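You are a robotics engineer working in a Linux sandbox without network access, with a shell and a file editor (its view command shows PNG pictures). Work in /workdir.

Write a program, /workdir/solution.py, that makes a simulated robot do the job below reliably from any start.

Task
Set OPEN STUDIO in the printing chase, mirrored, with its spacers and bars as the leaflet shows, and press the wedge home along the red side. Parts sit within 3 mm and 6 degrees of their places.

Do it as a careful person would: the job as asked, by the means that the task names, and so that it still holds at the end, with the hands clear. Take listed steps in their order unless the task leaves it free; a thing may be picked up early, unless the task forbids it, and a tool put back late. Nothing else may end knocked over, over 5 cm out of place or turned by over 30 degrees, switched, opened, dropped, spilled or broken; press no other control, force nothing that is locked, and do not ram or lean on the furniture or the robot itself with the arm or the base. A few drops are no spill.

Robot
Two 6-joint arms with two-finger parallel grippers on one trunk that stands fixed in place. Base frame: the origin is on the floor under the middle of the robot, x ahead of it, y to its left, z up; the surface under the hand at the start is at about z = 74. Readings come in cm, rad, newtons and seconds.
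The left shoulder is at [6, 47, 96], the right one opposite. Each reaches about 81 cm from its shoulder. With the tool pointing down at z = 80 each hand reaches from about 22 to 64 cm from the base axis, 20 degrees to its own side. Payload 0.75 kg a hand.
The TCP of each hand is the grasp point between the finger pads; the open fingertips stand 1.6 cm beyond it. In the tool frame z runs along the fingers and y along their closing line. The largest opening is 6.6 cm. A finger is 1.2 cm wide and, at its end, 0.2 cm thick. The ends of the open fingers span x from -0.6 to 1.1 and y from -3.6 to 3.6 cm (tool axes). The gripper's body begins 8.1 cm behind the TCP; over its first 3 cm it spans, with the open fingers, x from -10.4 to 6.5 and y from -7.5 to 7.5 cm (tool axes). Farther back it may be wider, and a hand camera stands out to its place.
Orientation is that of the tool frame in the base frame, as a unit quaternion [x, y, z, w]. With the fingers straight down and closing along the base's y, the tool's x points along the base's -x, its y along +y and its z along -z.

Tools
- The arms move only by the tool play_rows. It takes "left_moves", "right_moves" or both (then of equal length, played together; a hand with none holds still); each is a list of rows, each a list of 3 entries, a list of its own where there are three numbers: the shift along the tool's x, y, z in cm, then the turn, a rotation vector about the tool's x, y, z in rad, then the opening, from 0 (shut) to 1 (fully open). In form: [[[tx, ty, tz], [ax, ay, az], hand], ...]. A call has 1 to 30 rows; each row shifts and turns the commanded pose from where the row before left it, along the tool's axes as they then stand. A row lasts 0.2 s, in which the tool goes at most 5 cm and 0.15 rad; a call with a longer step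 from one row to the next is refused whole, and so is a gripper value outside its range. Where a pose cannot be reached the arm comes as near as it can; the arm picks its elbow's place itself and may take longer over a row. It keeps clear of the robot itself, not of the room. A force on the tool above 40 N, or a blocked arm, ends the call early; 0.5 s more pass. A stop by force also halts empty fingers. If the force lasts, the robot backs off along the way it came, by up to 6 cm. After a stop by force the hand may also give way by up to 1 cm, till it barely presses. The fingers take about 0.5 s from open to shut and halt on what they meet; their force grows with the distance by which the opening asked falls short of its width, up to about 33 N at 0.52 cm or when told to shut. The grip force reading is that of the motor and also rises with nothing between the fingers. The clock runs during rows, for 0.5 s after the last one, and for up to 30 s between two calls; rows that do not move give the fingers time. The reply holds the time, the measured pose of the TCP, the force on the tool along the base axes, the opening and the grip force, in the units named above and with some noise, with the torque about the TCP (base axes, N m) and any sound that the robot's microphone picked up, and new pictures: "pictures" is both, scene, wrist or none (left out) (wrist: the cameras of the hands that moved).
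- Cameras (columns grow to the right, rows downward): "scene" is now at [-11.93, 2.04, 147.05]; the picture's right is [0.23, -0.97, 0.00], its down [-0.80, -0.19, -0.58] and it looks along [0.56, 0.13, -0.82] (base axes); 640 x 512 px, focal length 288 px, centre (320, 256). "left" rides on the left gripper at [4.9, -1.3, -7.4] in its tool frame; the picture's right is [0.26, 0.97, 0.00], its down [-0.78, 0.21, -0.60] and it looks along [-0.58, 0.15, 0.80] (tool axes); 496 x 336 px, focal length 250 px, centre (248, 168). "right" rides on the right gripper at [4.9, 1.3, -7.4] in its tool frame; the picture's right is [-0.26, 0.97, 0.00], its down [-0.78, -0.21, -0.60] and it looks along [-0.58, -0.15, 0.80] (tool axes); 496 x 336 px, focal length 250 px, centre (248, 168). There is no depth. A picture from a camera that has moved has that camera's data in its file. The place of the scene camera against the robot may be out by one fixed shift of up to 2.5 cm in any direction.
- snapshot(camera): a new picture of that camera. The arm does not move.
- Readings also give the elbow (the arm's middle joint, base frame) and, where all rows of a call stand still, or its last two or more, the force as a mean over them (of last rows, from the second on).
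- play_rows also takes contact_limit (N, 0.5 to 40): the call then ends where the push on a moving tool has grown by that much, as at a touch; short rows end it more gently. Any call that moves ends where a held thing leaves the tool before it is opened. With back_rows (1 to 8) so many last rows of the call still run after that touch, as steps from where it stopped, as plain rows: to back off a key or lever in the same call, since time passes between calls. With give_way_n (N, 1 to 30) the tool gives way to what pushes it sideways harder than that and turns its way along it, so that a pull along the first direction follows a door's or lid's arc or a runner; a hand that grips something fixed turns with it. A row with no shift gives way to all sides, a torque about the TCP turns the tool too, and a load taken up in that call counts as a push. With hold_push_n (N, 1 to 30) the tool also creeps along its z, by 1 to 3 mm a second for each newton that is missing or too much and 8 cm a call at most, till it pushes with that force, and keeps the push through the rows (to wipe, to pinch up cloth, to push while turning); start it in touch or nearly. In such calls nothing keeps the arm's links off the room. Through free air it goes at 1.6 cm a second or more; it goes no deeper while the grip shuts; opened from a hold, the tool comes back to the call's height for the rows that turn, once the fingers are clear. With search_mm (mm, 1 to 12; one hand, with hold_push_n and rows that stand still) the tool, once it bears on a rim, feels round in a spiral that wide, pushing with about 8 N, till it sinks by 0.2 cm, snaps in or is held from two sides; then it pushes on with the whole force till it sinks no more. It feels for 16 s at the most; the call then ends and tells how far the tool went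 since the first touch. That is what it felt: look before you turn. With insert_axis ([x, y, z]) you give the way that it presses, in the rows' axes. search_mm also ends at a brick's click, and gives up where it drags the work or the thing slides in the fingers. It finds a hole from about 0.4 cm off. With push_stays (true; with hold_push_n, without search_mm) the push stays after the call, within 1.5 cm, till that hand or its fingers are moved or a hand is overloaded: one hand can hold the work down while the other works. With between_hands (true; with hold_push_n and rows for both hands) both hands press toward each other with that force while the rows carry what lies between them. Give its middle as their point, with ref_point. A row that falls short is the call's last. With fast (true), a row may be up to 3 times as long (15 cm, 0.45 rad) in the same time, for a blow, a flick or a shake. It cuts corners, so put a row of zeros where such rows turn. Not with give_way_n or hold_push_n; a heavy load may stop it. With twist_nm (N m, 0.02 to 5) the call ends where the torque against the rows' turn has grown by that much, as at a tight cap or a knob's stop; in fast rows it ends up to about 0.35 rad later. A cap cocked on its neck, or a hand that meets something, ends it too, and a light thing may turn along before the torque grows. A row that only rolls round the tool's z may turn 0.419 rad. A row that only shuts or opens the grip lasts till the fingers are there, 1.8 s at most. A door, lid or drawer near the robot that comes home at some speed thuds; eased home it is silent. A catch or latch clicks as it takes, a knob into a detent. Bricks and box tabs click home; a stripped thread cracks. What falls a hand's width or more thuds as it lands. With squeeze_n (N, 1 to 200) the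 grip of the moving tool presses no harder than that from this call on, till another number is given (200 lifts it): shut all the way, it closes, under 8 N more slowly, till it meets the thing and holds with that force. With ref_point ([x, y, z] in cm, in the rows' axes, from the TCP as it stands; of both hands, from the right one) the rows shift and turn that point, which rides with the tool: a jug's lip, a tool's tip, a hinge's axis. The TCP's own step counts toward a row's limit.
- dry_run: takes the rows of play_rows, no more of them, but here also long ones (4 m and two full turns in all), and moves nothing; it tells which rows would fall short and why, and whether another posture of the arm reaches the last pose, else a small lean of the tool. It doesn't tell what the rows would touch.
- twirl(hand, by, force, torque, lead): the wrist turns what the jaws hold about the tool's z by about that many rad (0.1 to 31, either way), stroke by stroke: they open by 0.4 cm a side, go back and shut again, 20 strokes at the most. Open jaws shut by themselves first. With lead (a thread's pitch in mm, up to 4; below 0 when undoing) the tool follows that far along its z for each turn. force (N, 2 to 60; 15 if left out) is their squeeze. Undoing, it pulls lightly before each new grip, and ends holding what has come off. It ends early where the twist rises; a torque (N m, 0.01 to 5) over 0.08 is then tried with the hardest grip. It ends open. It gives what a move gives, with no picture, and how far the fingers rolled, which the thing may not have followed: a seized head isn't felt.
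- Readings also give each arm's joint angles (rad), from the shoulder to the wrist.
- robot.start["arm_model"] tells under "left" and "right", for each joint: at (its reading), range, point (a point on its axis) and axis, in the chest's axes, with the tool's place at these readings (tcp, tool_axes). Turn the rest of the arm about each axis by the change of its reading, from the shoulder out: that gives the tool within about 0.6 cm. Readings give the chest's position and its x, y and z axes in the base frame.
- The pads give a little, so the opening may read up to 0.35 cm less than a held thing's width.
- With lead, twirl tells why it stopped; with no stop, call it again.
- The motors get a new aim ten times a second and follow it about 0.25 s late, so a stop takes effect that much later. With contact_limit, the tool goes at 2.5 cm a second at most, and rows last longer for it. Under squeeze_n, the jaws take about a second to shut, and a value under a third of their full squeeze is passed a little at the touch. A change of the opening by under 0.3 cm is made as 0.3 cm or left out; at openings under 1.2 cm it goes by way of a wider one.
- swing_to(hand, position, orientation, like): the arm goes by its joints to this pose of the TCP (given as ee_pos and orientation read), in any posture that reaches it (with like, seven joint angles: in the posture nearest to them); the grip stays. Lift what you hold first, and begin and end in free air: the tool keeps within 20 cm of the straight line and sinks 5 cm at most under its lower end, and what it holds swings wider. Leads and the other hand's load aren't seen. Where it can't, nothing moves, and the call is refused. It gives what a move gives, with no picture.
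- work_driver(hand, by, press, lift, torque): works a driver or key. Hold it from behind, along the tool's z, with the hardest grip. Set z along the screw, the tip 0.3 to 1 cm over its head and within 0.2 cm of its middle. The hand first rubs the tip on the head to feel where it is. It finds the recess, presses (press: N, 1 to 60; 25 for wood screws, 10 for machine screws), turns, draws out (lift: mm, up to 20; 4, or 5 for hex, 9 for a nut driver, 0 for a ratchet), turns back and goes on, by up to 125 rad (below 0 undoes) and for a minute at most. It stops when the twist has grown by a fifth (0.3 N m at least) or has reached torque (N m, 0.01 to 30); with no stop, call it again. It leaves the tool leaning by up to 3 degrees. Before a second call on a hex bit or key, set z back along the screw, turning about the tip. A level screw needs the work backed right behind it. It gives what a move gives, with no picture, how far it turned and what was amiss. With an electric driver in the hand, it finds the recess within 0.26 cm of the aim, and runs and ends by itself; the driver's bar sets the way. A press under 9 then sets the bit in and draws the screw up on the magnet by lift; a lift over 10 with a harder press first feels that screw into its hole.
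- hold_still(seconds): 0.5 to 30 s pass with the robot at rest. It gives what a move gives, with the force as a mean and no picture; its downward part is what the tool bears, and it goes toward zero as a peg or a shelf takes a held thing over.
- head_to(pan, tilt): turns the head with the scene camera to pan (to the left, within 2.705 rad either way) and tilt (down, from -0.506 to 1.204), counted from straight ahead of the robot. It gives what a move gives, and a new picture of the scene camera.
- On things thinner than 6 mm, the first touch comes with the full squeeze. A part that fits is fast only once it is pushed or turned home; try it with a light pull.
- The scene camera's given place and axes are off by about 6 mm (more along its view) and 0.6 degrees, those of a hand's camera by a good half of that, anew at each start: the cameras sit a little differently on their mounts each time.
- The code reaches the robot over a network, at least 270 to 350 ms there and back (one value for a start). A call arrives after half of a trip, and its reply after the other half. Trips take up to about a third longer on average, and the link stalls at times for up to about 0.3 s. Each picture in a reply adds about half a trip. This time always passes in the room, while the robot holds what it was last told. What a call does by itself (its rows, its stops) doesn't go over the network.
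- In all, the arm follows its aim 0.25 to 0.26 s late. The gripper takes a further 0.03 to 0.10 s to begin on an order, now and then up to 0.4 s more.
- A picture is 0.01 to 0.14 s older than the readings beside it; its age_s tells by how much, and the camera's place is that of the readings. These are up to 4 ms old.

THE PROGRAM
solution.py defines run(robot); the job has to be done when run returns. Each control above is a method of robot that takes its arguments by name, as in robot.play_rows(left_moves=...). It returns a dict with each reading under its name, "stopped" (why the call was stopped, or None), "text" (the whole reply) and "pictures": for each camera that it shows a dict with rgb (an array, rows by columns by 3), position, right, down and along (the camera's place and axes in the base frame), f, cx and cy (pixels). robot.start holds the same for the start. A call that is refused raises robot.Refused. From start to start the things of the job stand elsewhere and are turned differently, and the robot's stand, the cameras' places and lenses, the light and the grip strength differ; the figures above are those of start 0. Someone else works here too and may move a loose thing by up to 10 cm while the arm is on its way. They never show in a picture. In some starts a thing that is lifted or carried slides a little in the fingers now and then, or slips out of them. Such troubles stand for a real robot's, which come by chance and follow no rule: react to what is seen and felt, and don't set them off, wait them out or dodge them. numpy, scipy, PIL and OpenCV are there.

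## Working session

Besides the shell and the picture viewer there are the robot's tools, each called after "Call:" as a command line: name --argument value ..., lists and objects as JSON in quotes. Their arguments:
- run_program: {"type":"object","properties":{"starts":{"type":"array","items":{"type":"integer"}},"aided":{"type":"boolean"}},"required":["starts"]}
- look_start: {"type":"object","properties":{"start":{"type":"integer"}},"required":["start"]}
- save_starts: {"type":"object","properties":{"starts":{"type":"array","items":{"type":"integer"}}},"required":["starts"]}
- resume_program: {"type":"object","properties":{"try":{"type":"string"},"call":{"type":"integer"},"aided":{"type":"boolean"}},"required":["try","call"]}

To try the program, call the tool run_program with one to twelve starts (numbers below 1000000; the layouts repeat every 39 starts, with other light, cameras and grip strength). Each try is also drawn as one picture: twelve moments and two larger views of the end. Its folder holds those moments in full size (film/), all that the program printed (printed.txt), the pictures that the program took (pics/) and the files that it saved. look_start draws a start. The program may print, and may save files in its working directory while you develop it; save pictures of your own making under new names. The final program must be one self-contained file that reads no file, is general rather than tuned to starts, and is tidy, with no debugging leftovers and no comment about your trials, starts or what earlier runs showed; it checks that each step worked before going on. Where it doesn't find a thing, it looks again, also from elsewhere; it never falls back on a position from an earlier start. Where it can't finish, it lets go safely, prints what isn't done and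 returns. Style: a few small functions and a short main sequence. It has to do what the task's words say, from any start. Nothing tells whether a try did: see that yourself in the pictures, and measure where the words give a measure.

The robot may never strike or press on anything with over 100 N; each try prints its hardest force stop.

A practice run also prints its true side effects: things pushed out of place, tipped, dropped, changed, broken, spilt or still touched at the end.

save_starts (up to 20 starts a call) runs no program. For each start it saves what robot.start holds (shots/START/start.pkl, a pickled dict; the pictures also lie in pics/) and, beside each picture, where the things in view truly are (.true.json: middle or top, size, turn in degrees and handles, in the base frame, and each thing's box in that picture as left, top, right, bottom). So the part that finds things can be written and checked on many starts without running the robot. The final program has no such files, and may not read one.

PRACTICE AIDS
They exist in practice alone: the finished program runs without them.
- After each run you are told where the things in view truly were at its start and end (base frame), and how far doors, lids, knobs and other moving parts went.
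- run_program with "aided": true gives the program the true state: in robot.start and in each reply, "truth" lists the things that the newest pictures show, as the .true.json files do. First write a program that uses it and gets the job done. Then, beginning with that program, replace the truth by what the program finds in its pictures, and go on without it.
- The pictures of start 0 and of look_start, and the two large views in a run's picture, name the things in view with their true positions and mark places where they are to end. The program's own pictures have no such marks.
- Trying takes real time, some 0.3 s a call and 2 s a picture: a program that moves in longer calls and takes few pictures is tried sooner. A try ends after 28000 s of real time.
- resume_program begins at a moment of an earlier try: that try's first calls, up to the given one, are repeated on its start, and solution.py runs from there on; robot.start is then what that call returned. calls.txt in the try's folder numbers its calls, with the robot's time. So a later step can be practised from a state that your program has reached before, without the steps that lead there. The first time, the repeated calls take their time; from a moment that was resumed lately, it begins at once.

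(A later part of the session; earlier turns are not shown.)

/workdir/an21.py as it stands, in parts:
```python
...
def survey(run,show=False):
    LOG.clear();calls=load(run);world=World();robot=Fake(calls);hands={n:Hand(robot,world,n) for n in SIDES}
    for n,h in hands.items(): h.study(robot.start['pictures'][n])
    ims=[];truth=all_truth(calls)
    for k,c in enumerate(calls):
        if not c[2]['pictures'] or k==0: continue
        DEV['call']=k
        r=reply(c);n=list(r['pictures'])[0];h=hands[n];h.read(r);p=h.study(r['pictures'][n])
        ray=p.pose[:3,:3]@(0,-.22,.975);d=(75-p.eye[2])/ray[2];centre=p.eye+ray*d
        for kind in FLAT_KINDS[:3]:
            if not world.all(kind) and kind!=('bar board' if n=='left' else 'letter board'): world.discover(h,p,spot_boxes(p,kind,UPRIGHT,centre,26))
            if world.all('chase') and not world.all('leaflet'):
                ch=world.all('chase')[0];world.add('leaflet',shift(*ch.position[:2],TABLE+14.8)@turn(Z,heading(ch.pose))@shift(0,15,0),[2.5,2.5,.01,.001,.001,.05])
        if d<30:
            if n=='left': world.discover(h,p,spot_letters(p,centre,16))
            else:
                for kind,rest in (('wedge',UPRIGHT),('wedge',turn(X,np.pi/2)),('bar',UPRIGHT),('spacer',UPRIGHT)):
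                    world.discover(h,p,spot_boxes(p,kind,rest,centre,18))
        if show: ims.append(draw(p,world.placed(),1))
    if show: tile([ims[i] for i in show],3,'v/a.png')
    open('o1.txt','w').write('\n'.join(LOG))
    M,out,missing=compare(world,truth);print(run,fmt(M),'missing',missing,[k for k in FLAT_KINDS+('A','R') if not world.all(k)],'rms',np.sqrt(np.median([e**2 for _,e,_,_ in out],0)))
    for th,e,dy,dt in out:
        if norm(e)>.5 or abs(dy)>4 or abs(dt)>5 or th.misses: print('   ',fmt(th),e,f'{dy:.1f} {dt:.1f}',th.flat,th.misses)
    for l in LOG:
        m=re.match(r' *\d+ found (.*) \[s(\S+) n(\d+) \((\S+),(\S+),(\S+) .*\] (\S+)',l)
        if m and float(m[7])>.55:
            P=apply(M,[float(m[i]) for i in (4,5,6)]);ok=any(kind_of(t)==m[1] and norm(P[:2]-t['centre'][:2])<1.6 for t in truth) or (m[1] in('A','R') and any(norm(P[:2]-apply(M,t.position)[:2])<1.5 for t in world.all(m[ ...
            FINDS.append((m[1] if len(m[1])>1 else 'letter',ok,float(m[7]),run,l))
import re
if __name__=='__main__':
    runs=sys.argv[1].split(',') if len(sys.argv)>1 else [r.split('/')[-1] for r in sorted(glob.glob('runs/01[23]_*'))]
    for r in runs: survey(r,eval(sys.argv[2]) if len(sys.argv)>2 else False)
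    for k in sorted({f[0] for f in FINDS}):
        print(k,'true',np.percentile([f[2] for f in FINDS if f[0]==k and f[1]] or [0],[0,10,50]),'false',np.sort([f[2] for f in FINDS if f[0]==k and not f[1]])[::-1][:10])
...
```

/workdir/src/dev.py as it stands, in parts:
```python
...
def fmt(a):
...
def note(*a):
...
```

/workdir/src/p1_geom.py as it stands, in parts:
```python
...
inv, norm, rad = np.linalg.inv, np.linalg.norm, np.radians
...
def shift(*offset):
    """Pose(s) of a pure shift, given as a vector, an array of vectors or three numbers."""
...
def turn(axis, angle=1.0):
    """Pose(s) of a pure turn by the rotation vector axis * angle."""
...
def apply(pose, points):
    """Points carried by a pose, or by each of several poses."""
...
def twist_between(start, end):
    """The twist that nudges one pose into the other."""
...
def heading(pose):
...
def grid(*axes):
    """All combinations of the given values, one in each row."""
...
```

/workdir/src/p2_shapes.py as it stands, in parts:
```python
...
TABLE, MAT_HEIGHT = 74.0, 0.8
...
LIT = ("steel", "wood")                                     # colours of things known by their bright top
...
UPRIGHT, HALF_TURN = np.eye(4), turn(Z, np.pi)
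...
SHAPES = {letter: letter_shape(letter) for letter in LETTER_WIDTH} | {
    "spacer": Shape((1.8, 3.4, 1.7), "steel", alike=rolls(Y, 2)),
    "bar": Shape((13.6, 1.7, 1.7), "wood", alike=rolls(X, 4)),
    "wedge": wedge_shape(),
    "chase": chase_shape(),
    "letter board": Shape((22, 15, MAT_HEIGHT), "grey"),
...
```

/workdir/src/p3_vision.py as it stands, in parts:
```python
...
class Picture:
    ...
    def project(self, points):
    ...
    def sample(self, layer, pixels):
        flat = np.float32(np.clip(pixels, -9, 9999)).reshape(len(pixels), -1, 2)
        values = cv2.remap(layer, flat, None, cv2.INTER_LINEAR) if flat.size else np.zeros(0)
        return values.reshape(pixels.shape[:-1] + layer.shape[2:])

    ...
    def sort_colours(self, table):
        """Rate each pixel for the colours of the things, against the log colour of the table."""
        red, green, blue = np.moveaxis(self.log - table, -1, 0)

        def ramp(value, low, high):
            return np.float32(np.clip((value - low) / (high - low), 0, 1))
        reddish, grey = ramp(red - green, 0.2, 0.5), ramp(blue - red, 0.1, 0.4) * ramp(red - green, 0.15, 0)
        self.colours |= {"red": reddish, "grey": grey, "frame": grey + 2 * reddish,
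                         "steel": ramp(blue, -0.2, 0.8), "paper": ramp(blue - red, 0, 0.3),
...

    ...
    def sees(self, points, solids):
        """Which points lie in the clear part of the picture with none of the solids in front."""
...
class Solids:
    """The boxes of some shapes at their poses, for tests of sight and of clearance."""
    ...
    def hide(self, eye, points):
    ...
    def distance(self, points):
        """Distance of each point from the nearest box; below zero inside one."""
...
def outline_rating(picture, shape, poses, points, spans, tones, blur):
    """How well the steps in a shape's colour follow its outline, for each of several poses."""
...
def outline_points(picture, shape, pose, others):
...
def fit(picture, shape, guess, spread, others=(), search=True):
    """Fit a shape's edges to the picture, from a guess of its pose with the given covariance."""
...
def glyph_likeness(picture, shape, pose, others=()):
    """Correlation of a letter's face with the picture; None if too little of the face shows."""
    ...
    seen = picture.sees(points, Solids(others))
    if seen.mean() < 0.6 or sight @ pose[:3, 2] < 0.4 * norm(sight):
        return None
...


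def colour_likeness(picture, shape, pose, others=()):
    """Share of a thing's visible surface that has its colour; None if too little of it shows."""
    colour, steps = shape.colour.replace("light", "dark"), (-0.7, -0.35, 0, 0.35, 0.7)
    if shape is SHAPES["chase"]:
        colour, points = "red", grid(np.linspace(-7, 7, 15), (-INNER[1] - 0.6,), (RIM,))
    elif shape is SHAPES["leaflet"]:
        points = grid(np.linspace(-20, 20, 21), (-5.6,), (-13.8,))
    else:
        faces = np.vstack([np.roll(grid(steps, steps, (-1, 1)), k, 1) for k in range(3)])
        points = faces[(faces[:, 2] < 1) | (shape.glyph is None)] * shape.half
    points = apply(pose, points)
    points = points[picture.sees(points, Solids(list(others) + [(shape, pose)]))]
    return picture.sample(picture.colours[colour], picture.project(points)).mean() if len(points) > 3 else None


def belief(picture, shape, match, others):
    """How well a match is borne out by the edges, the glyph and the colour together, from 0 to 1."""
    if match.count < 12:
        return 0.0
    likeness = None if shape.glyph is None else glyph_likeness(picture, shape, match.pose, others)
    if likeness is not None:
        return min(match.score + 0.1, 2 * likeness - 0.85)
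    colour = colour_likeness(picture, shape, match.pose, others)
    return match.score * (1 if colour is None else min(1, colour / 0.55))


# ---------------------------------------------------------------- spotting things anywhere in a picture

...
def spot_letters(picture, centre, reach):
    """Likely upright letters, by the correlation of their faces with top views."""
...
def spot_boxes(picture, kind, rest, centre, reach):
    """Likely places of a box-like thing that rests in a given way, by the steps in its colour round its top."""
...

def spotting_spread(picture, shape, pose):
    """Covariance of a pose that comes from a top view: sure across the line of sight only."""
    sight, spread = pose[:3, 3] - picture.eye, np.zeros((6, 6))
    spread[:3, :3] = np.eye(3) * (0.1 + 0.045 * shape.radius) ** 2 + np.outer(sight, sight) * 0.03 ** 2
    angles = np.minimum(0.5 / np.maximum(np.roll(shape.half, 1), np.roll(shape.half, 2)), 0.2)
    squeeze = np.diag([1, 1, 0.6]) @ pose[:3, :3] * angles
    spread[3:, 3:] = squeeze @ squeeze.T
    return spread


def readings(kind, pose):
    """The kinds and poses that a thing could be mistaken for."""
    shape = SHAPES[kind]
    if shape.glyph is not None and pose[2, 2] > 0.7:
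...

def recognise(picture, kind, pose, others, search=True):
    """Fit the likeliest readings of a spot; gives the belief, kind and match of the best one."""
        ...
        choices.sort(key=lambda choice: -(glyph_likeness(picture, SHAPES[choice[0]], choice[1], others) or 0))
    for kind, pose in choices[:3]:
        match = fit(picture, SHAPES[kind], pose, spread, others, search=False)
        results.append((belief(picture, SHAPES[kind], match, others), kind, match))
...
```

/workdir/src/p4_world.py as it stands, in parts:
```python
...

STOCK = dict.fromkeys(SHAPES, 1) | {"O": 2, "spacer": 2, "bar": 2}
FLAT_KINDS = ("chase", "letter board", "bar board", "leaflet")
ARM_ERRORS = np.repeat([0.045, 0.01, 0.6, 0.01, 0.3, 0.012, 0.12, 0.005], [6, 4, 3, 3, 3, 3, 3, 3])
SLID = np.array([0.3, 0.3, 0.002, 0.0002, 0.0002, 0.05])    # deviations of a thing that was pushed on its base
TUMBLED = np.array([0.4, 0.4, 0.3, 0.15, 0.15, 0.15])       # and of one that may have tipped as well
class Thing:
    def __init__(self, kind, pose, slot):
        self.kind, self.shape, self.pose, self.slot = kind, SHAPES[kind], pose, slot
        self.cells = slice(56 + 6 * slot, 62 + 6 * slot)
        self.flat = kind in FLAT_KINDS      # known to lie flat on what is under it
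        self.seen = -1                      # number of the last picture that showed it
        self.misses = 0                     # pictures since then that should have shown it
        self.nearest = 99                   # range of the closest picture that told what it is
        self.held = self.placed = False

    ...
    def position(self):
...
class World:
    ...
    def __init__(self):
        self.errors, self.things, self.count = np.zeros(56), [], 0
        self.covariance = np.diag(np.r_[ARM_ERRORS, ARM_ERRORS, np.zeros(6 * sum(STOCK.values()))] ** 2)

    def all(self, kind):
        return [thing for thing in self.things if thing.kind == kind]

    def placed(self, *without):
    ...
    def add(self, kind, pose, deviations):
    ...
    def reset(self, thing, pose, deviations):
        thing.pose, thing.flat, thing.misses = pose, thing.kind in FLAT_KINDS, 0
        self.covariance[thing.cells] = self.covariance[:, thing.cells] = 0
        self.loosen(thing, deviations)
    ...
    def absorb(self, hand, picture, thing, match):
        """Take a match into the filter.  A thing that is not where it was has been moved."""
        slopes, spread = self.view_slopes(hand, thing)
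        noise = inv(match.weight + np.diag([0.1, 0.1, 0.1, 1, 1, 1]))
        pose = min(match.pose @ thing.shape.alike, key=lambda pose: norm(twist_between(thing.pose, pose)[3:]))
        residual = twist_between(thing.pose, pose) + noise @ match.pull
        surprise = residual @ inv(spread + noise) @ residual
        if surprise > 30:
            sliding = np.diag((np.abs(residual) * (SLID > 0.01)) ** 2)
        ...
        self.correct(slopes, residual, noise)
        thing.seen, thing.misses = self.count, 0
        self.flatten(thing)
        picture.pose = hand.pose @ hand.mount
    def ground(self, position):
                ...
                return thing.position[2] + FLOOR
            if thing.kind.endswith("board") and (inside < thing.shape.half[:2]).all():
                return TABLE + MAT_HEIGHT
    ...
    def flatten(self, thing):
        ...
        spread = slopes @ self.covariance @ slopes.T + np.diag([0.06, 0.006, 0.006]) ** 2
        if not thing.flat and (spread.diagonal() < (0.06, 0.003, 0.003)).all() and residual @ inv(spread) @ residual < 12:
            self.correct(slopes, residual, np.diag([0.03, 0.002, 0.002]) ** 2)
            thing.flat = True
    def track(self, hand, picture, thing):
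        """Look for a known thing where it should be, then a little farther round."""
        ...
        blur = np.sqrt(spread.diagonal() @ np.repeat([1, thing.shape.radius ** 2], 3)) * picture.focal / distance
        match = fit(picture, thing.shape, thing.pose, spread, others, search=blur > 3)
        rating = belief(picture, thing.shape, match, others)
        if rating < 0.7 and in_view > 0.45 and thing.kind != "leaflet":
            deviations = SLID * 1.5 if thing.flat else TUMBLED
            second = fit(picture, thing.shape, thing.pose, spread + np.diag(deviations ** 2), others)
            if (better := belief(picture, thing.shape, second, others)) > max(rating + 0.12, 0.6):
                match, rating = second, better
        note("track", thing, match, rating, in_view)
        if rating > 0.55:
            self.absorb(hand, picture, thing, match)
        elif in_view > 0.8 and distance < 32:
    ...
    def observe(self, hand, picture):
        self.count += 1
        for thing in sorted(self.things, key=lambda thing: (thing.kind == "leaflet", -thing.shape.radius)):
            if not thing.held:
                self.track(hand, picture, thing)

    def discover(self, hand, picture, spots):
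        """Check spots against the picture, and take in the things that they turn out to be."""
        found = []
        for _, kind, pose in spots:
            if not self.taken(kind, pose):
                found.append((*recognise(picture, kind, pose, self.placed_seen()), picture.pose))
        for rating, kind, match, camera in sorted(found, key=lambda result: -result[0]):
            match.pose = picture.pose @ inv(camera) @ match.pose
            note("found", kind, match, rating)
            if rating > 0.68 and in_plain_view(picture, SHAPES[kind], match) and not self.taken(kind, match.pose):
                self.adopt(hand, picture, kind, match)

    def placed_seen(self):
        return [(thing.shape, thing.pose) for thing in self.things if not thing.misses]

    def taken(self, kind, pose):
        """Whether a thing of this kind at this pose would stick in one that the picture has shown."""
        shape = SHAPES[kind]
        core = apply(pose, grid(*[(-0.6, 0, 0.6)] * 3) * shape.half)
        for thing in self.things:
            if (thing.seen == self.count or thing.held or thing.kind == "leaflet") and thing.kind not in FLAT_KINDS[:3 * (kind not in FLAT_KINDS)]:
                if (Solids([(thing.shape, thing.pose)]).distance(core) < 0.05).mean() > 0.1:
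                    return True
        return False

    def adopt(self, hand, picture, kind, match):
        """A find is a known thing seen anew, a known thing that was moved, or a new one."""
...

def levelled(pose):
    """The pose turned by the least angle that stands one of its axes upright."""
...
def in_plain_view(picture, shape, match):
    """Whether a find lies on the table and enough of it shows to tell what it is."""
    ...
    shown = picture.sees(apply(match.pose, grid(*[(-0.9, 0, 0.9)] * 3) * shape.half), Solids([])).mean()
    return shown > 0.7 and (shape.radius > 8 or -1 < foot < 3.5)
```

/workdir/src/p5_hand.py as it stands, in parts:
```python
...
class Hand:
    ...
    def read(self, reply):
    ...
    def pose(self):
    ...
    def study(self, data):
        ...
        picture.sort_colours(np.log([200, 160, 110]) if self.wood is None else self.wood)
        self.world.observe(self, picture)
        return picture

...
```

View /workdir/v/a.png

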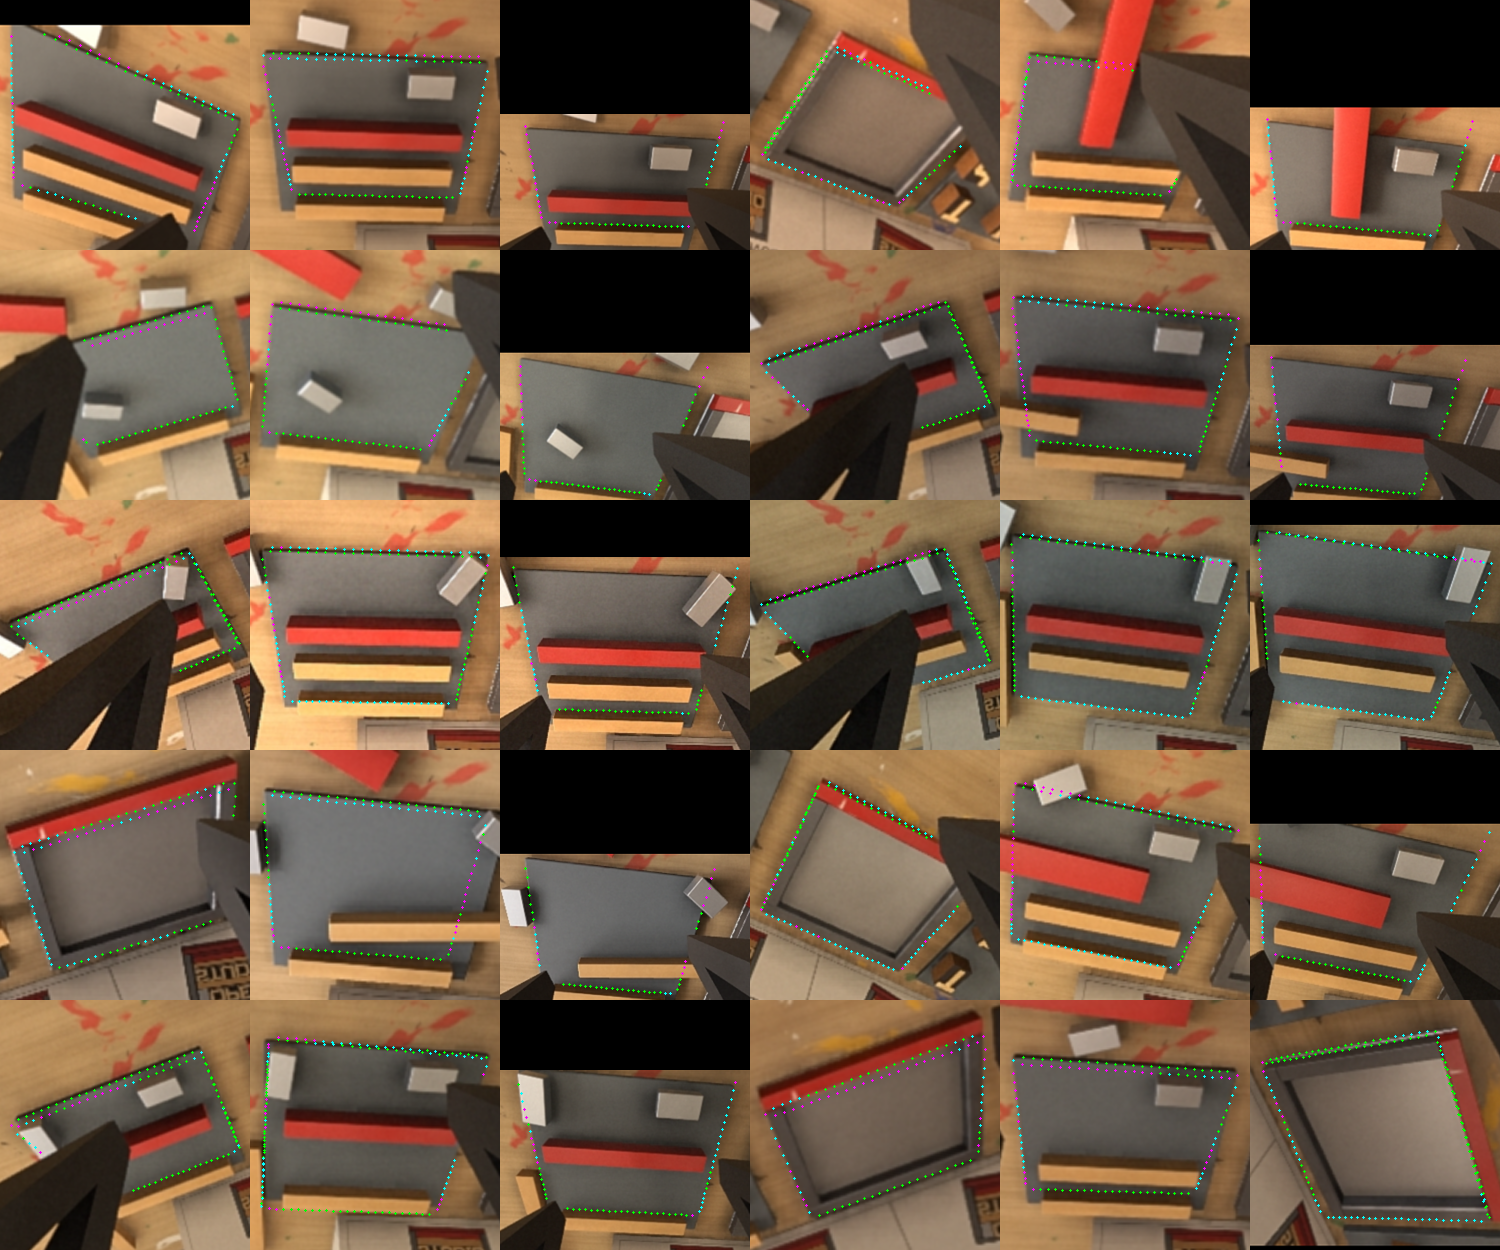

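```bash
cd /workdir; python3 - <<'EOF'
s=open('src/p3_vision.py').read()
s=s.replace("ramp(red - green, 0.2, 0.5), ramp","ramp(red - green, 0.15, 0.4), ramp")
a=s.index('def colour_likeness');b=s.index('# ---------------------------------------------------------------- spotting')
s=s[:a]+'''def colour_likeness(picture, shape, pose, others=()):
    """How much of its colour a thing's visible surface has; 1 if too little of it shows."""
    steps = (-0.7, -0.35, 0, 0.35, 0.7)
    faces = np.vstack([np.roll(grid(steps, steps, (-1, 1)), k, 1) for k in range(3)])
    if shape.colour in LIT:
        faces = faces[np.trunc(faces) @ pose[2, :3] > 0.5]
    points = apply(pose, faces[(faces[:, 2] < 1) | (shape.glyph is None)] * shape.half)
    points = points[picture.sees(points, Solids(list(others) + [(shape, pose)]))]
    layer = picture.colours[shape.colour.replace("light", "dark")]
    return min(picture.sample(layer, picture.project(points)).mean() / 0.45, 1) if len(points) > 3 else 1.0


def belief(picture, shape, match, others):
    """How well a match is borne out by the edges, the glyph and the colour together, from 0 to 1."""
    outline = outline_points(picture, shape, match.pose, list(others))
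    if match.count < 12 or len(outline[0]) < 4:
        return 0.0
    likeness = None if shape.glyph is None else glyph_likeness(picture, shape, match.pose, others)
    if likeness is not None:
        return min(match.score + 0.15, 2 * likeness - 0.85)
    contrast = min(outline_rating(picture, shape, match.pose[None], *outline, 1)[0] / 0.75, 1)
    return (match.score + contrast) / 2 * (colour_likeness(picture, shape, match.pose, others) + 1) / 2


'''+s[b:]
a=s.index('def spotting_spread');b=s.index('def readings')
s=s[:a]+'''def spotting_spread(picture, shape, pose):
    """Covariance of a pose that comes from a top view: sure across the line of sight only."""
    sight, spread = pose[:3, 3] - picture.eye, np.zeros((6, 6))
    loose = 0.3 if shape.colour == "grey" else 1
    spread[:3, :3] = np.diag([1, 1, loose ** 4]) * (0.1 + 0.045 * shape.radius) ** 2
    spread[:3, :3] += np.outer(sight, sight) * (0.025 * loose) ** 2
    angles = np.minimum(0.5 / np.maximum(np.roll(shape.half, 1), np.roll(shape.half, 2)), 0.2)
    squeeze = np.diag([loose, loose, 0.6]) @ pose[:3, :3] * angles
    spread[3:, 3:] = squeeze @ squeeze.T
    return spread


'''+s[b:]
s=s.replace('''    for kind, pose in choices[:3]:
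        match = fit(picture, SHAPES[kind], pose, spread, others, search=False)''','''    for kind, pose in choices[:3]:
        match = fit(picture, SHAPES[kind], pose, spread, others, search=kind == "chase")''')
open('src/p3_vision.py','w').write(s)

s=open('src/p4_world.py').read()
s=s.replace('''FLAT_KINDS = ("chase", "letter board", "bar board", "leaflet")
''','''BOARDS = ("letter board", "bar board")
FLAT_KINDS = ("chase", "leaflet", *BOARDS)
''')
s=s.replace('''        self.misses = 0                     # pictures since then that should have shown it
        self.nearest = 99                   # range of the closest picture that told what it is
''','''        self.misses = 0                     # pictures since then that should have shown it
        self.sightings = 0
''')
s=s.replace('''        thing.pose, thing.flat, thing.misses = pose, thing.kind in FLAT_KINDS, 0
''','''        thing.pose, thing.flat, thing.misses, thing.sightings = pose, thing.kind in FLAT_KINDS, 0, 0
''')
s=s.replace('''        noise = inv(match.weight + np.diag([0.1, 0.1, 0.1, 1, 1, 1]))
''','''        noise = inv(match.weight + np.diag([0.1, 0.1, 0.1, 1, 1, 1]))
''')
s=s.replace('''        surprise = residual @ inv(spread + noise) @ residual
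''','''        if thing.kind in FLAT_KINDS[1:]:        # their outlines are too often hidden to be trusted far
            noise = noise + np.diag([0.4, 0.4, 3, 0.3, 0.3, 0.03]) ** 2
        surprise = residual @ inv(spread + noise) @ residual
''')
s=s.replace('''        thing.seen, thing.misses = self.count, 0
''','''        thing.seen, thing.misses, thing.sightings = self.count, 0, thing.sightings + 1
''')
s=s.replace('''            if thing.kind.endswith("board") and''','''            if thing.kind in BOARDS and''')
s=s.replace('''        if not thing.flat and (spread.diagonal() < (0.06, 0.003, 0.003)).all() and residual @ inv(spread) @ residual < 12:
''','''        sure = thing.sightings > 1 and (spread.diagonal() < (0.04, 0.002, 0.002)).all()
        if sure and not thing.flat and residual @ inv(spread) @ residual < 9:
''')
s=s.replace('''        match = fit(picture, thing.shape, thing.pose, spread, others, search=blur > 3)
''','''        if blur > 25:
            return
        match = fit(picture, thing.shape, thing.pose, spread, others, search=blur > 3)
''')
s=s.replace('''        if rating < 0.7 and in_view > 0.45 and thing.kind != "leaflet":''','''        if rating < 0.75 and in_view > 0.45 and thing.kind not in FLAT_KINDS[1:]:''')
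s=s.replace('''max(rating + 0.12, 0.6):''','''max(rating + 0.12, 0.68):''')
s=s.replace('''        if rating > 0.55:
''','''        if rating > 0.62:
''')
s=s.replace('''        self.count += 1
        for thing in sorted(self.things, key=lambda thing: (thing.kind == "leaflet", -thing.shape.radius)):
            if not thing.held:
                self.track(hand, picture, thing)
''','''        """Track all known things in a picture, the best landmarks first, and forget the false ones."""
        for thing in sorted(self.things, key=lambda thing: (thing.kind in FLAT_KINDS[1:], -thing.shape.radius)):
            if not thing.held and thing.seen < self.count:
                self.track(hand, picture, thing)
        self.things = [thing for thing in self.things if thing.misses <= 2 * thing.sightings - 2 or not thing.misses]
''')
a=s.index('    def discover');b=s.index('    def adopt')
s=s[:a]+'''    def discover(self, hand, picture, spots):
        """Check spots against the picture, and take in the things that they turn out to be."""
        camera, others = picture.pose, [(thing.shape, thing.pose) for thing in self.things if not thing.misses]
        found = [recognise(picture, kind, pose, others) for _, kind, pose in spots if not self.taken(picture, kind, pose)]
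        for rating, kind, match in sorted(found, key=lambda result: -result[0]):
            match.pose = picture.pose @ inv(camera) @ match.pose
            plain = in_plain_view(picture, SHAPES[kind], match) and not self.taken(picture, kind, match.pose)
            note("found" if plain else "unfit", kind, match, rating)
            if rating > 0.74 and plain:
                self.adopt(hand, picture, kind, match)

    def taken(self, picture, kind, pose):
        """Whether a thing of this kind at this pose would stick in one that the picture has shown."""
        core = apply(pose, grid(*[(-0.6, 0, 0.6)] * 3) * SHAPES[kind].half)
        for thing in self.things:
            shown = thing.seen == self.count or thing.held or thing.kind in FLAT_KINDS and thing.kind != kind
            if shown and (thing.kind in BOARDS) <= (kind in FLAT_KINDS) and (kind in BOARDS) <= (thing.kind in FLAT_KINDS):
                margin = 0.9 if kind in FLAT_KINDS else 0.05
                if (Solids([(thing.shape, thing.pose)]).distance(core) < margin).mean() > 0.1:
                    return True
        return False

'''+s[b:]
s=s.replace("return shown > 0.7 and (shape.radius > 8 or -1 < foot < 3.5)","return shown > 0.7 and (shape.radius > 8 or -1 < foot < 1.9)")
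open('src/p4_world.py','w').write(s)
s=open('src/p5_hand.py').read()
s=s.replace('''        self.world.observe(self, picture)
''','''        self.world.count += 1
        self.world.observe(self, picture)
''')
open('src/p5_hand.py','w').write(s)
s=open('an21.py').read()
a=s.index('        for kind in FLAT_KINDS[:3]');b=s.index('        if show: ims')
s=s[:a]+'''        i=sum(1 for c in calls[1:k] if n in c[2]['pictures'])
        if i<3 and not any(t.seen==world.count for t in world.all('chase')): world.discover(h,p,spot_boxes(p,'chase',UPRIGHT,centre,26));world.observe(h,p)
        if world.all('chase') and not world.all('leaflet'):
            ch=world.all('chase')[0];world.add('leaflet',shift(*ch.position[:2],TABLE+14.8)@turn(Z,heading(ch.pose))@shift(0,15,0),[1.5,1.5,.01,.001,.001,.04])
        kind=BOARDS[n=='right']
        if i>=1 and not world.all(kind): world.discover(h,p,spot_boxes(p,kind,UPRIGHT,centre,26))
        if d<30:
            if n=='left': world.discover(h,p,spot_letters(p,centre,16))
            else:
                for kind,rest in (('wedge',UPRIGHT),('wedge',turn(X,np.pi/2)),('bar',UPRIGHT),('spacer',UPRIGHT)):
                    world.discover(h,p,spot_boxes(p,kind,rest,centre,18))
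'''+s[b:]
s=s.replace("if norm(e)>.5 or abs(dy)>4 or abs(dt)>5 or th.misses:","if norm(e)>.8 or abs(dy)>6 or (abs(dt)>8 and th.kind!='spacer') or th.misses:")
s=s.replace("""    for r in runs: survey(r,eval(sys.argv[2]) if len(sys.argv)>2 else False)
""","""    if len(runs)==1: survey(runs[0],eval(sys.argv[2]) if len(sys.argv)>2 else False)
    else:
        import multiprocessing
        FINDS=sum(multiprocessing.Pool(2,maxtasksperchild=1).map(one,runs,1),[])
""").replace("import re\n","import re\ndef one(r):\n    cv2.setNumThreads(1);survey(r);sys.stdout.flush();return FINDS\n")
open('an21.py','w').write(s)
EOF
export OMP_NUM_THREADS=1 OPENBLAS_NUM_THREADS=1; time python3 an21.py
```

```text
012_start0 (0.09,0.27,0.00 y0.7 t0.0) missing [] [] rms [0.02 0.08 0.05]
    spacer#19 [-0.02 -0.17  0.09] 16.3 90.0 True 0
    spacer#20 [-0.21 -0.13  0.19] -64.3 -76.0 False 0
012_start1 (-0.14,-0.83,0.00 y0.0 t0.0) missing ['U'] [] rms [0.07 0.12 0.07]
    chase#0 [ 0.11  0.12 -0.02] -179.9 0.1 True 0
    T#4 [-12.28   2.46  -0.74] -112.3 7.5 False 0
    S#13 [-0.25 -0.21 -0.36] 1.0 9.7 False 0
    spacer#17 [-0.11 -0.13  0.1 ] -14.8 90.0 True 0
    wedge#18 [-0.02 -0.07  0.03] -1.5 -49.5 False 0
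    spacer#19 [-0.02 -0.14 -0.1 ] -7.9 83.1 False 0
013_start2 (-0.25,-0.13,0.00 y1.1 t0.0) missing ['O'] [] rms [0.07281218 0.21986561 0.16336917]
    I#3 [ -9.9494165  -11.57736104   0.36468864] -87.2 -15.0 True 0
    T#4 [ 1.40509292 -0.24763198 -1.24718003] 1.0 4.5 False 0
    U#6 [ 0.10533841  1.00274068 -0.42841966] -0.7 2.1 False 0
    D#7 [ 0.157526    0.95953649 -0.08557013] 0.0 1.3 False 0
    O#8 [ 0.15684189  0.94462811 -0.37166859] -0.7 1.7 False 0
    E#9 [ 0.06331191  0.98039659 -0.06018949] 1.0 0.0 True 0
    N#5 [ 0.07281218  0.98567281 -0.35642957] 0.1 9.2 False 0
    spacer#18 [-0.07942765 -0.13156326  0.09974295] 39.6 90.0 True 0
    spacer#19 [-0.03691535 -0.21986561  0.16336917] 6.9 85.9 False 0
013_start16 (-0.29,-0.48,0.00 y0.8 t0.0) missing ['S', 'bar'] [] rms [0.11343653 0.08956035 0.05653001]
    chase#0 [-2.60050551 -0.05540947 -0.01326239] -178.5 0.1 True 0
    leaflet#1 [ 1.28980782e+00 -8.02309211e-01 -1.78184616e-05] 1.2 0.0 True 0
    U#13 [-0.25905381 -0.1498525   0.07753958] 0.5 -16.4 False 0
    bar#15 [0.15406576 2.7606358  1.16065356] 3.1 5.9 False 0
    spacer#16 [0.01628181 0.08956035 0.81222157] 1.8 7.0 False 0
    spacer#18 [-0.4901296  -0.2112943   0.45604855] -16.5 -4.3 False 0
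013_start22 (0.98,0.39,0.00 y0.8 t0.0) missing ['I'] [] rms [0.07862223 0.22515362 0.08924113]
    chase#0 [0.04581939 0.47923906 0.01056992] 179.2 0.3 True 0
    O#3 [-0.00382823 -0.08406883 -0.06733534] -0.3 8.1 False 0
    P#13 [-0.58017862  0.23080883  1.89478713] 2.0 4.7 False 0
013_start25 (0.21,-0.11,0.00 y1.0 t0.0) missing ['bar'] [] rms [0.03534592 0.13177682 0.05246588]
013_start7 (-0.73,-0.03,0.00 y-0.5 t0.0) missing ['O', 'bar'] [] rms [0.02198098 0.11946522 0.04477261]
    D#11 [30.45938744 -3.46486807 -0.04142817] -115.4 0.0 True 0
    spacer#18 [-0.02958853 -0.12180188  0.02903335] -80.8 89.3 False 0
013_start9 (-0.13,0.43,0.00 y-0.2 t0.0) missing [] [] rms [0.0741369  0.23438155 0.06860524]
    spacer#18 [-0.21380278 -0.60242172  0.08021273] 29.0 90.0 True 0
    spacer#19 [-0.07108854 -0.53523349  0.08733811] 8.9 -14.2 False 0
    wedge#20 [ 5.51420764 19.3148567   1.34106168] 6.7 71.8 False 0multiprocessing.pool.RemoteTraceback: 
"""
Traceback (most recent call last):
  File "/workdir/an21.py", line 37, in one
    cv2.setNumThreads(1);survey(r);sys.stdout.flush();return FINDS
                         ~~~~~~^^^
  File "/workdir/an21.py", line 11, in survey
    r=reply(c);n=list(r['pictures'])[0];h=hands[n];h.read(r);p=h.study(r['pictures'][n])
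                                                               ~~~~~~~^^^^^^^^^^^^^^^^^^
  File "sol", line 1049, in study
  File "sol", line 792, in observe
  File "sol", line 775, in track
  File "sol", line 488, in fit
  File "sol", line 474, in coarse_search
  File "sol", line 463, in outline_points
  File "sol", line 410, in edge_points
  File "sol", line 369, in sees
  File "sol", line 336, in sample
ValueError: cannot reshape array of size 0 into shape (0,newaxis,2)
"""

The above exception was the direct cause of the following exception:

Traceback (most recent call last):
  File "/workdir/an21.py", line 43, in <module>
    FINDS=sum(multiprocessing.Pool(2,maxtasksperchild=1).map(one,runs,1),[])
              ~~~~~~~~~~~~~~~~~~~~~~~~~~~~~~~~~~~~~~~~~~~~~~^^^^^^^^^^^^
ValueError: cannot reshape array of size 0 into shape (0,newaxis,2)

real	0m46.494s
user	1m28.775s
sys	0m0.647s
```

```bash
cd /workdir; python3 - <<'EOF'
s=open('src/p3_vision.py').read()
s=s.replace('''        flat = np.float32(np.clip(pixels, -9, 9999)).reshape(len(pixels), -1, 2)
        values = cv2.remap(layer, flat, None, cv2.INTER_LINEAR) if flat.size else np.zeros(0)
''','''        flat = np.float32(np.clip(pixels, -9, 9999))[(None,) * (3 - pixels.ndim)]
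        values = cv2.remap(layer, flat, None, cv2.INTER_LINEAR) if flat.size else np.zeros(0)
''')
s=s.replace('''    if shape.colour in LIT:
        faces = faces[np.trunc(faces) @ pose[2, :3] > 0.5]
''','''    colour = {"light": "dark", "frame": "red"}.get(shape.colour, shape.colour)
    if shape.colour in LIT:
        faces = faces[np.trunc(faces) @ pose[2, :3] > 0.5]
    if shape.colour == "frame":
        faces = grid(steps, (-0.92,), (1,))
''')
s=s.replace('''    layer = picture.colours[shape.colour.replace("light", "dark")]
    return min(picture.sample(layer, picture.project(points)).mean() / 0.45, 1) if len(points) > 3 else 1.0''','''    if len(points) < 3:
        return 1.0
    return min(picture.sample(picture.colours[colour], picture.project(points)).mean() / 0.45, 1)''')
s=s.replace("if seen.mean() < 0.6 or","if seen.mean() < 0.55 or")
open('src/p3_vision.py','w').write(s)

s=open('src/p4_world.py').read()
s=s.replace('''STOCK = dict.fromkeys(SHAPES, 1) | {"O": 2, "spacer": 2, "bar": 2}
''','''STOCK = dict.fromkeys(SHAPES, 1) | {"O": 2, "spacer": 2, "bar": 2}
SLOTS = 32                                                  # things that the filter has room for
''')
s=s.replace("np.zeros(6 * sum(STOCK.values()))","np.zeros(6 * SLOTS)")
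s=s.replace('''        self.kind, self.shape, self.pose, self.slot = kind, SHAPES[kind], pose, slot
''','''        self.kind, self.pose, self.slot = kind, pose, slot
''')
s=s.replace('''        self.sightings = 0
        self.held = self.placed = False

''','''        self.sightings = 0
        self.detail = 0                     # pixels a cm in the best picture that told what it is
        self.held = self.placed = False

    @property
    def shape(self):
        return SHAPES[self.kind]

''')
s=s.replace('''        return [thing for thing in self.things if thing.kind == kind]
''','''        """The things of a kind, the surest first."""
        things = [thing for thing in self.things if thing.kind == kind]
        return sorted(things, key=lambda thing: (thing.misses, -thing.detail))
''')
s=s.replace('''        if rating > 0.62:
            self.absorb(hand, picture, thing, match)
        elif in_view > 0.8 and distance < 32:
            thing.misses += 1
''','''        if thing.kind not in FLAT_KINDS and not thing.placed and rating > 0.3:
            match, rating = self.reread(picture, thing, match, rating)
        if rating > 0.62:
            self.absorb(hand, picture, thing, match)
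        elif in_view > 0.8 and distance < 32 and thing.kind not in FLAT_KINDS[1:]:
            thing.misses += 1

    def reread(self, picture, thing, match, rating):
        """Let the most detailed picture so far decide what a thing is and which way round it lies."""
        others = self.placed(thing)
        detail = detail_of(picture, thing.shape, match.pose, others)
        if detail > thing.detail:
            better, kind, other = recognise(picture, thing.kind, match.pose, others, search=False)
            if better > 0.74:
                thing.detail = detail
                turned = min(norm(twist_between(match.pose, pose)[3:]) for pose in other.pose @ thing.shape.alike) > 1
                if kind != thing.kind or turned:
                    note("reread", thing, kind, other, rating, better, detail)
                    thing.kind = kind
                    self.reset(thing, other.pose, TUMBLED * 3)
                    return other, better
        return match, rating
''')
a=s.index('    def taken');b=s.index('def levelled')
s=s[:a]+'''    def taken(self, picture, kind, pose):
        """Whether a thing of this kind at this pose would stick in others, or is explained by them."""
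        core, eye = apply(pose, grid(*[(-0.6, 0, 0.6)] * 3) * SHAPES[kind].half), picture.eye
        if kind in FLAT_KINDS:
            flat = [(thing.shape, thing.pose) for thing in self.things if kind != thing.kind in FLAT_KINDS]
            return (Solids(flat).distance(core) < 0.9).mean() > 0.1
        shown = Solids([(thing.shape, thing.pose) for thing in self.things
                        if thing.seen == self.count or thing.held or thing.kind in FLAT_KINDS[:2]])
        behind = eye + (core - eye) * (TABLE + 0.9 - eye[2]) / (core[:, 2:] - eye[2])
        return shown.hide(eye, behind).mean() > 0.65 or (shown.distance(core + 0.3 * Z) < 0).mean() > 0.15

    def adopt(self, hand, picture, kind, match):
        """A find is a known thing seen anew, or a new one; it then stands in for a lost one."""
        pose, deviations = match.pose, TUMBLED * 3
        if kind in FLAT_KINDS:
            pose, deviations = shift(*pose[:2, 3], TABLE + SHAPES[kind].half[2]) @ turn(Z, heading(pose)), SLID * 15
        loose = [thing for thing in self.things if thing.seen < self.count and not thing.held]
        same = [thing for thing in loose if thing.kind == kind or len(thing.kind + kind) == 2]
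        near = [thing for thing in same if norm(thing.position - pose[:3, 3]) < 0.9 + SHAPES[kind].radius / 3]
        lost = [thing for thing in loose if thing.kind == kind and (thing.misses or kind in FLAT_KINDS)]
        if not (near or lost or len(self.things) < SLOTS):
            return
        thing = (near or lost or [self.add(kind, pose, deviations)])[0]
        if not (near and kind in FLAT_KINDS):
            thing.kind, thing.placed = kind, False
            thing.detail = detail_of(picture, SHAPES[kind], match.pose, self.placed(thing))
            self.reset(thing, pose, deviations)
        self.absorb(hand, picture, thing, match)


def detail_of(picture, shape, pose, others):
    """Pixels a cm on a thing's top, less for a top that is seen aslant or in part."""
    sight = picture.eye - pose[:3, 3]
    top = apply(pose, grid(*[(-0.9, 0, 0.9)] * 3) * shape.half)
    shown = picture.sees(top[np.argsort(-top[:, 2])[:9]], Solids(others)).mean()
    return picture.focal * sight[2] / (sight @ sight) * shown ** 2


'''+s[b:]
open('src/p4_world.py','w').write(s)
s=open('an21.py').read()
s=s.replace("print('   ',fmt(th),e,f'{dy:.1f} {dt:.1f}',th.flat,th.misses)","print('   ',fmt(th),np.round(e,2),f'{dy:.1f} {dt:.1f} flat{th.flat:d} m{th.misses} s{th.sightings} d{th.detail:.1f}')").replace("np.sqrt(np.median([e**2 for _,e,_,_ in out],0))","np.round(np.sqrt(np.median([e**2 for _,e,_,_ in out],0)),2)")
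s=s.replace("or abs(dy)>6 or (abs(dt)>8 and th.kind!='spacer')","or (th.kind!='spacer' and (abs(dy)>6 or abs(dt)>8))")
open('an21.py','w').write(s)
EOF
export OMP_NUM_THREADS=1 OPENBLAS_NUM_THREADS=1; time python3 an21.py
```

```text
012_start0 (0.45,-0.16,0.00 y1.2 t0.0) missing [] [] rms [0.08 0.22 0.06]
012_start1 (-0.28,-0.42,0.00 y-0.2 t0.0) missing ['spacer', 'U', 'D'] [] rms [0.04 0.14 0.06]
    I#8 [ 0.02 11.03 -0.09] 1.8 4.3 flat0 m0 s4 d11.0
    T#9 [-12.43   2.54  -0.83] -112.9 0.0 flat1 m0 s3 d10.3
    S#14 [-0.26 -0.15 -0.45] 0.7 9.6 flat0 m0 s1 d10.3
    wedge#18 [-0.15 -0.16  0.52] -0.3 18.5 flat0 m0 s2 d9.3
013_start2 (-0.18,-0.14,0.00 y1.0 t0.0) missing ['O'] [] rms [0.06 0.28 0.12]
    I#3 [ -9.62 -11.56   0.12] -82.5 -8.3 flat0 m0 s4 d9.4
    T#4 [ 1.41 -0.28 -1.18] 1.0 4.4 flat0 m0 s3 d7.3
    U#6 [ 0.1   0.93 -0.4 ] -0.1 1.8 flat0 m0 s3 d10.3
    D#7 [ 0.15  0.93 -0.05] -0.1 1.2 flat0 m0 s3 d12.0
    E#8 [ 0.04  0.94 -0.05] 0.9 0.0 flat1 m0 s3 d4.5
    O#9 [ 0.1   0.94 -0.3 ] -0.2 1.9 flat0 m0 s2 d6.3
    I#11 [ 0.09  1.22 -0.04] -0.1 3.1 flat0 m0 s2 d9.0
    N#12 [ 0.06  0.96 -0.27] 0.0 9.2 flat0 m0 s1 d10.6
    I#15 [-12.87  -7.75   0.49] 12.3 -9.4 flat0 m0 s2 d7.6
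013_start16 (0.33,-1.04,0.00 y1.6 t0.0) missing ['S', 'U', 'bar'] [] rms [0.15 0.18 0.04]
    leaflet#1 [ 1.07 -0.18 -0.  ] 1.7 0.0 flat1 m0 s10 d0.0
    D#11 [-0.11 -0.21  0.08] 1.1 8.4 flat0 m0 s1 d10.6
    T#12 [-9.92  4.34 -0.29] 123.1 6.2 flat0 m0 s2 d2.8
013_start22 (0.45,1.22,0.00 y0.2 t0.0) missing ['I'] [] rms [0.09 0.31 0.06]
    O#3 [-0.14  0.48 -0.05] -0.8 8.2 flat0 m0 s4 d9.5
    U#6 [-0.21 -0.14  0.83] 0.7 1.8 flat0 m0 s4 d10.3
    S#12 [-0.11  0.79 -0.39] -1.0 6.3 flat0 m0 s1 d10.2
    P#13 [-0.73 -0.22  1.31] 2.8 3.9 flat0 m0 s2 d10.2
013_start25 (0.21,-0.11,0.00 y1.0 t0.0) missing ['bar'] [] rms [0.03 0.13 0.05]
013_start35 (-0.27,-0.41,0.00 y-0.4 t0.0) missing [] [] rms [0.04 0.1  0.05]
    wedge#20 [-0.01 -0.2   0.07] -0.3 -9.9 flat0 m0 s2 d9.9
013_start4 (-0.84,-0.39,0.00 y-0.3 t0.0) missing ['bar board'] ['bar board'] rms [0.04 0.08 0.05]
    N#12 [ 0.14 -0.03  0.27] 0.4 12.5 flat0 m0 s1 d10.6
    wedge#15 [-0.35 -0.38  0.71] 0.1 -61.9 flat0 m0 s3 d10.9
013_start7 (-0.71,0.28,0.00 y-0.8 t0.0) missing ['U', 'bar'] ['bar board'] rms [0.2  0.22 0.05]
    chase#0 [ 0.72  0.41 -0.01] -2.3 0.2 flat1 m0 s12 d6.0
    I#13 [-9.59 -0.58 -0.67] 54.6 21.5 flat0 m0 s2 d9.6
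013_start9 (0.07,0.92,0.00 y-0.6 t0.0) missing [] [] rms [0.04 0.26 0.04]
bar true [0.94 0.95 0.99] false [0.63 0.6  0.59 0.59 0.58 0.56]
bar board true [0.67 0.7  0.8 ] false [0.98 0.88 0.87 0.85 0.8  0.79 0.74 0.68 0.65 0.64]
chase true [0.94 0.94 0.96] false [0.99 0.98 0.97 0.97 0.97 0.95 0.95 0.92 0.87 0.67]
letter true [0.62 0.91 0.99] false [1.03 0.95 0.85 0.83 0.82 0.81 0.8  0.78 0.78 0.7 ]
letter board true [0. 0. 0.] false [0.97 0.95 0.94 0.92 0.89 0.88 0.86 0.84 0.81 0.75]
spacer true [0.67 0.84 0.96] false [0.82 0.78 0.69 0.6  0.59 0.59 0.58 0.57 0.57 0.56]
wedge true [0.85 0.86 0.97] false [0.71 0.67 0.63 0.62 0.6 ]
real	0m57.747s
user	1m50.659s
sys	0m0.702s
```

```bash
cd /workdir; export OMP_NUM_THREADS=1; python3 an21.py 013_start2 "(1,3,4,5,6,7)" | head -20; grep -vE "unfit|track|board|leaflet" o1.txt | awk '$2!="found" || $NF>0.7' | cut -c1-100 | head -64
```

```text
013_start2 (-0.18,-0.14,0.00 y1.0 t0.0) missing ['O'] [] rms [0.06 0.28 0.12]
    I#3 [ -9.62 -11.56   0.12] -82.5 -8.3 flat0 m0 s4 d9.4
    T#4 [ 1.41 -0.28 -1.18] 1.0 4.4 flat0 m0 s3 d7.3
    U#6 [ 0.1   0.93 -0.4 ] -0.1 1.8 flat0 m0 s3 d10.3
    D#7 [ 0.15  0.93 -0.05] -0.1 1.2 flat0 m0 s3 d12.0
    E#8 [ 0.04  0.94 -0.05] 0.9 0.0 flat1 m0 s3 d4.5
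    O#9 [ 0.1   0.94 -0.3 ] -0.2 1.9 flat0 m0 s2 d6.3
    I#11 [ 0.09  1.22 -0.04] -0.1 3.1 flat0 m0 s2 d9.0
    N#12 [ 0.06  0.96 -0.27] 0.0 9.2 flat0 m0 s1 d10.6
    I#15 [-12.87  -7.75   0.49] 12.3 -9.4 flat0 m0 s2 d7.6
bar true [0.94 0.94 0.95] false [0.59]
bar board true [0. 0. 0.] false [0.85 0.63]
chase true [0.94 0.94 0.94] false [0.98 0.57]
letter true [0.84 0.91 1.01] false [0.85 0.78 0.58]
letter board true [0. 0. 0.] false [0.95]
spacer true [0.84 0.85 0.88] false []
wedge true [1. 1. 1.] false []
   3 found chase [s0.95 n220 (50.33,3.70,74.15 y-92.1 t4.5)] 0.98
   3 absorb chase#0 [s0.95 n220 (50.33,3.70,74.15 y-92.1 t4.5)] 2.97
   5 absorb chase#0 [s0.93 n161 (51.75,3.71,74.55 y-93.0 t1.0)] 2.26
   7 absorb chase#0 [s0.82 n246 (52.79,3.57,75.12 y-92.2 t0.9)] 3.69
   7 found I [s0.63 n35 (51.96,19.48,75.76 y169.9 t1.6)] 0.78
   7 absorb I#3 [s0.63 n35 (51.96,19.48,75.76 y169.9 t1.6)] 0.02
   9 absorb chase#0 [s0.87 n105 (52.07,3.73,74.83 y-91.4 t0.2)] 1.21
   9 absorb I#3 [s0.58 n34 (51.88,19.31,76.06 y171.1 t5.1)] 7.85
   9 found T [s0.86 n31 (56.86,16.37,75.43 y-90.8 t3.1)] 1.01
   9 absorb T#4 [s0.86 n31 (56.86,16.37,75.43 y-90.8 t3.1)] 0.00
   9 found R [s0.81 n84 (49.10,27.86,76.10 y-91.3 t0.6)] 0.96
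   9 absorb R#5 [s0.81 n84 (49.10,27.86,76.10 y-91.3 t0.6)] 0.00
   9 found U [s0.79 n73 (48.94,23.90,76.31 y-91.5 t4.2)] 0.94
   9 absorb U#6 [s0.79 n73 (48.94,23.90,76.31 y-91.5 t4.2)] 0.00
  11 found D [s0.92 n50 (55.77,41.52,75.26 y145.4 t0.4)] 1.07
  11 absorb D#7 [s0.92 n50 (55.77,41.52,75.26 y145.4 t0.4)] 0.00
  11 found E [s0.97 n28 (66.95,30.53,75.24 y35.5 t1.1)] 1.05
  11 absorb E#8 [s0.97 n28 (66.95,30.53,75.24 y35.5 t1.1)] 0.00
  11 found O [s0.85 n48 (56.37,26.79,76.09 y89.0 t1.0)] 1.00
  11 absorb O#9 [s0.85 n48 (56.37,26.79,76.09 y89.0 t1.0)] 0.00
  11 found A [s0.76 n50 (56.42,31.05,76.17 y-91.1 t1.4)] 0.91
  11 absorb A#10 [s0.76 n50 (56.42,31.05,76.17 y-91.1 t1.4)] 0.00
  13 absorb D#7 [s0.82 n96 (55.65,41.53,75.15 y145.5 t1.6)] 6.15
  13 absorb E#8 [s0.89 n23 (66.77,30.66,75.28 y36.0 t1.2)] 1.67
  13 found I [s0.69 n39 (61.63,31.33,76.28 y76.5 t17.1)] 0.84
  13 absorb I#11 [s0.69 n39 (61.63,31.33,76.28 y76.5 t17.1)] 0.00
  15 absorb chase#0 [s0.49 n34 (52.42,3.01,76.22 y-91.2 t1.4)] 17.94
  15 absorb R#5 [s0.79 n45 (48.90,28.30,75.43 y-90.3 t1.1)] 42.90
  15 absorb A#10 [s0.85 n31 (56.27,31.46,75.61 y-90.8 t1.8)] 6.73
  15 absorb O#9 [s1.00 n27 (56.43,26.98,75.45 y88.4 t1.9)] 2.03
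  15 absorb D#7 [s1.00 n13 (55.78,41.72,75.03 y145.5 t1.0)] 1.26
  15 absorb U#6 [s0.92 n33 (48.89,24.39,75.43 y-92.1 t1.7)] 95.12
  15 absorb T#4 [s0.79 n17 (57.36,15.60,74.05 y-89.3 t6.0)] 22.30
  15 absorb E#8 [s1.00 n26 (67.00,30.97,75.08 y36.3 t2.0)] 0.64
  15 absorb I#3 [s0.70 n17 (51.96,19.67,75.46 y178.9 t10.9)] 102.96
  15 absorb I#11 [s0.61 n15 (62.09,31.42,75.61 y76.9 t18.2)] 5.38
  15 found N [s0.93 n83 (36.01,40.14,74.88 y93.1 t9.2)] 1.08
  15 absorb N#12 [s0.93 n83 (36.01,40.14,74.88 y93.1 t9.2)] 0.00
  17 absorb chase#0 [s0.89 n168 (52.44,3.53,74.59 y-90.8 t0.4)] 3.80
  17 absorb T#4 [s0.97 n22 (57.99,15.52,74.55 y-89.8 t5.3)] 68.67
  17 absorb I#3 [s0.65 n18 (52.45,18.80,75.33 y175.5 t7.3)] 39.92
  17 found S [s0.96 n80 (33.40,22.68,74.96 y38.4 t2.6)] 1.11
  17 absorb S#13 [s0.96 n80 (33.40,22.68,74.96 y38.4 t2.6)] 0.00
  17 found P [s0.92 n60 (37.37,15.35,75.00 y26.8 t1.5)] 1.07
  17 absorb P#14 [s0.92 n60 (37.37,15.35,75.00 y26.8 t1.5)] 0.00
  17 found I [s0.70 n17 (49.39,22.68,75.52 y90.0 t3.4)] 0.85
  17 absorb I#15 [s0.70 n17 (49.39,22.68,75.52 y90.0 t3.4)] 0.13
  20 found chase [s0.87 n155 (52.45,4.54,75.31 y-90.5 t1.0)] 0.94
  20 absorb chase#0 [s0.87 n155 (52.45,4.54,75.31 y-90.5 t1.0)] 0.23
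  22 absorb chase#0 [s0.85 n133 (52.78,3.37,74.57 y-91.1 t0.7)] 3.94
  24 absorb chase#0 [s0.91 n262 (52.51,3.11,74.72 y-91.2 t0.4)] 1.04
  24 absorb R#5 [s0.87 n33 (49.23,28.19,75.68 y-90.9 t1.5)] 0.91
  24 absorb U#6 [s0.92 n33 (49.17,24.41,75.61 y-91.1 t1.9)] 1.77
  24 absorb I#15 [s0.73 n31 (48.98,22.72,76.10 y89.3 t5.5)] 3.31
  26 absorb chase#0 [s0.79 n64 (52.46,3.20,74.89 y-91.2 t0.1)] 3.03
  26 found wedge [s0.99 n73 (50.11,-16.59,76.27 y89.3 t0.8)] 1.00
  26 absorb wedge#17 [s0.99 n73 (50.11,-16.59,76.27 y89.3 t0.8)] 0.00
  26 found bar [s0.95 n53 (58.37,-16.68,75.45 y89.7 t0.9)] 0.97
  26 absorb bar#18 [s0.95 n53 (58.37,-16.68,75.45 y89.7 t0.9)] 0.00
  26 found bar [s0.94 n79 (53.89,-26.47,75.33 y87.5 t4.9)] 0.94
  26 absorb bar#19 [s0.94 n79 (53.89,-26.47,75.33 y87.5 t4.9)] 0.00
  26 found spacer [s0.92 n35 (46.12,-12.33,75.31 y0.4 t8.2)] 0.84
  26 absorb spacer#20 [s0.92 n35 (46.12,-12.33,75.31 y0.4 t8.2)] 0.00
  28 absorb chase#0 [s0.94 n178 (52.44,3.09,74.56 y-91.1 t0.4)] 0.93
```

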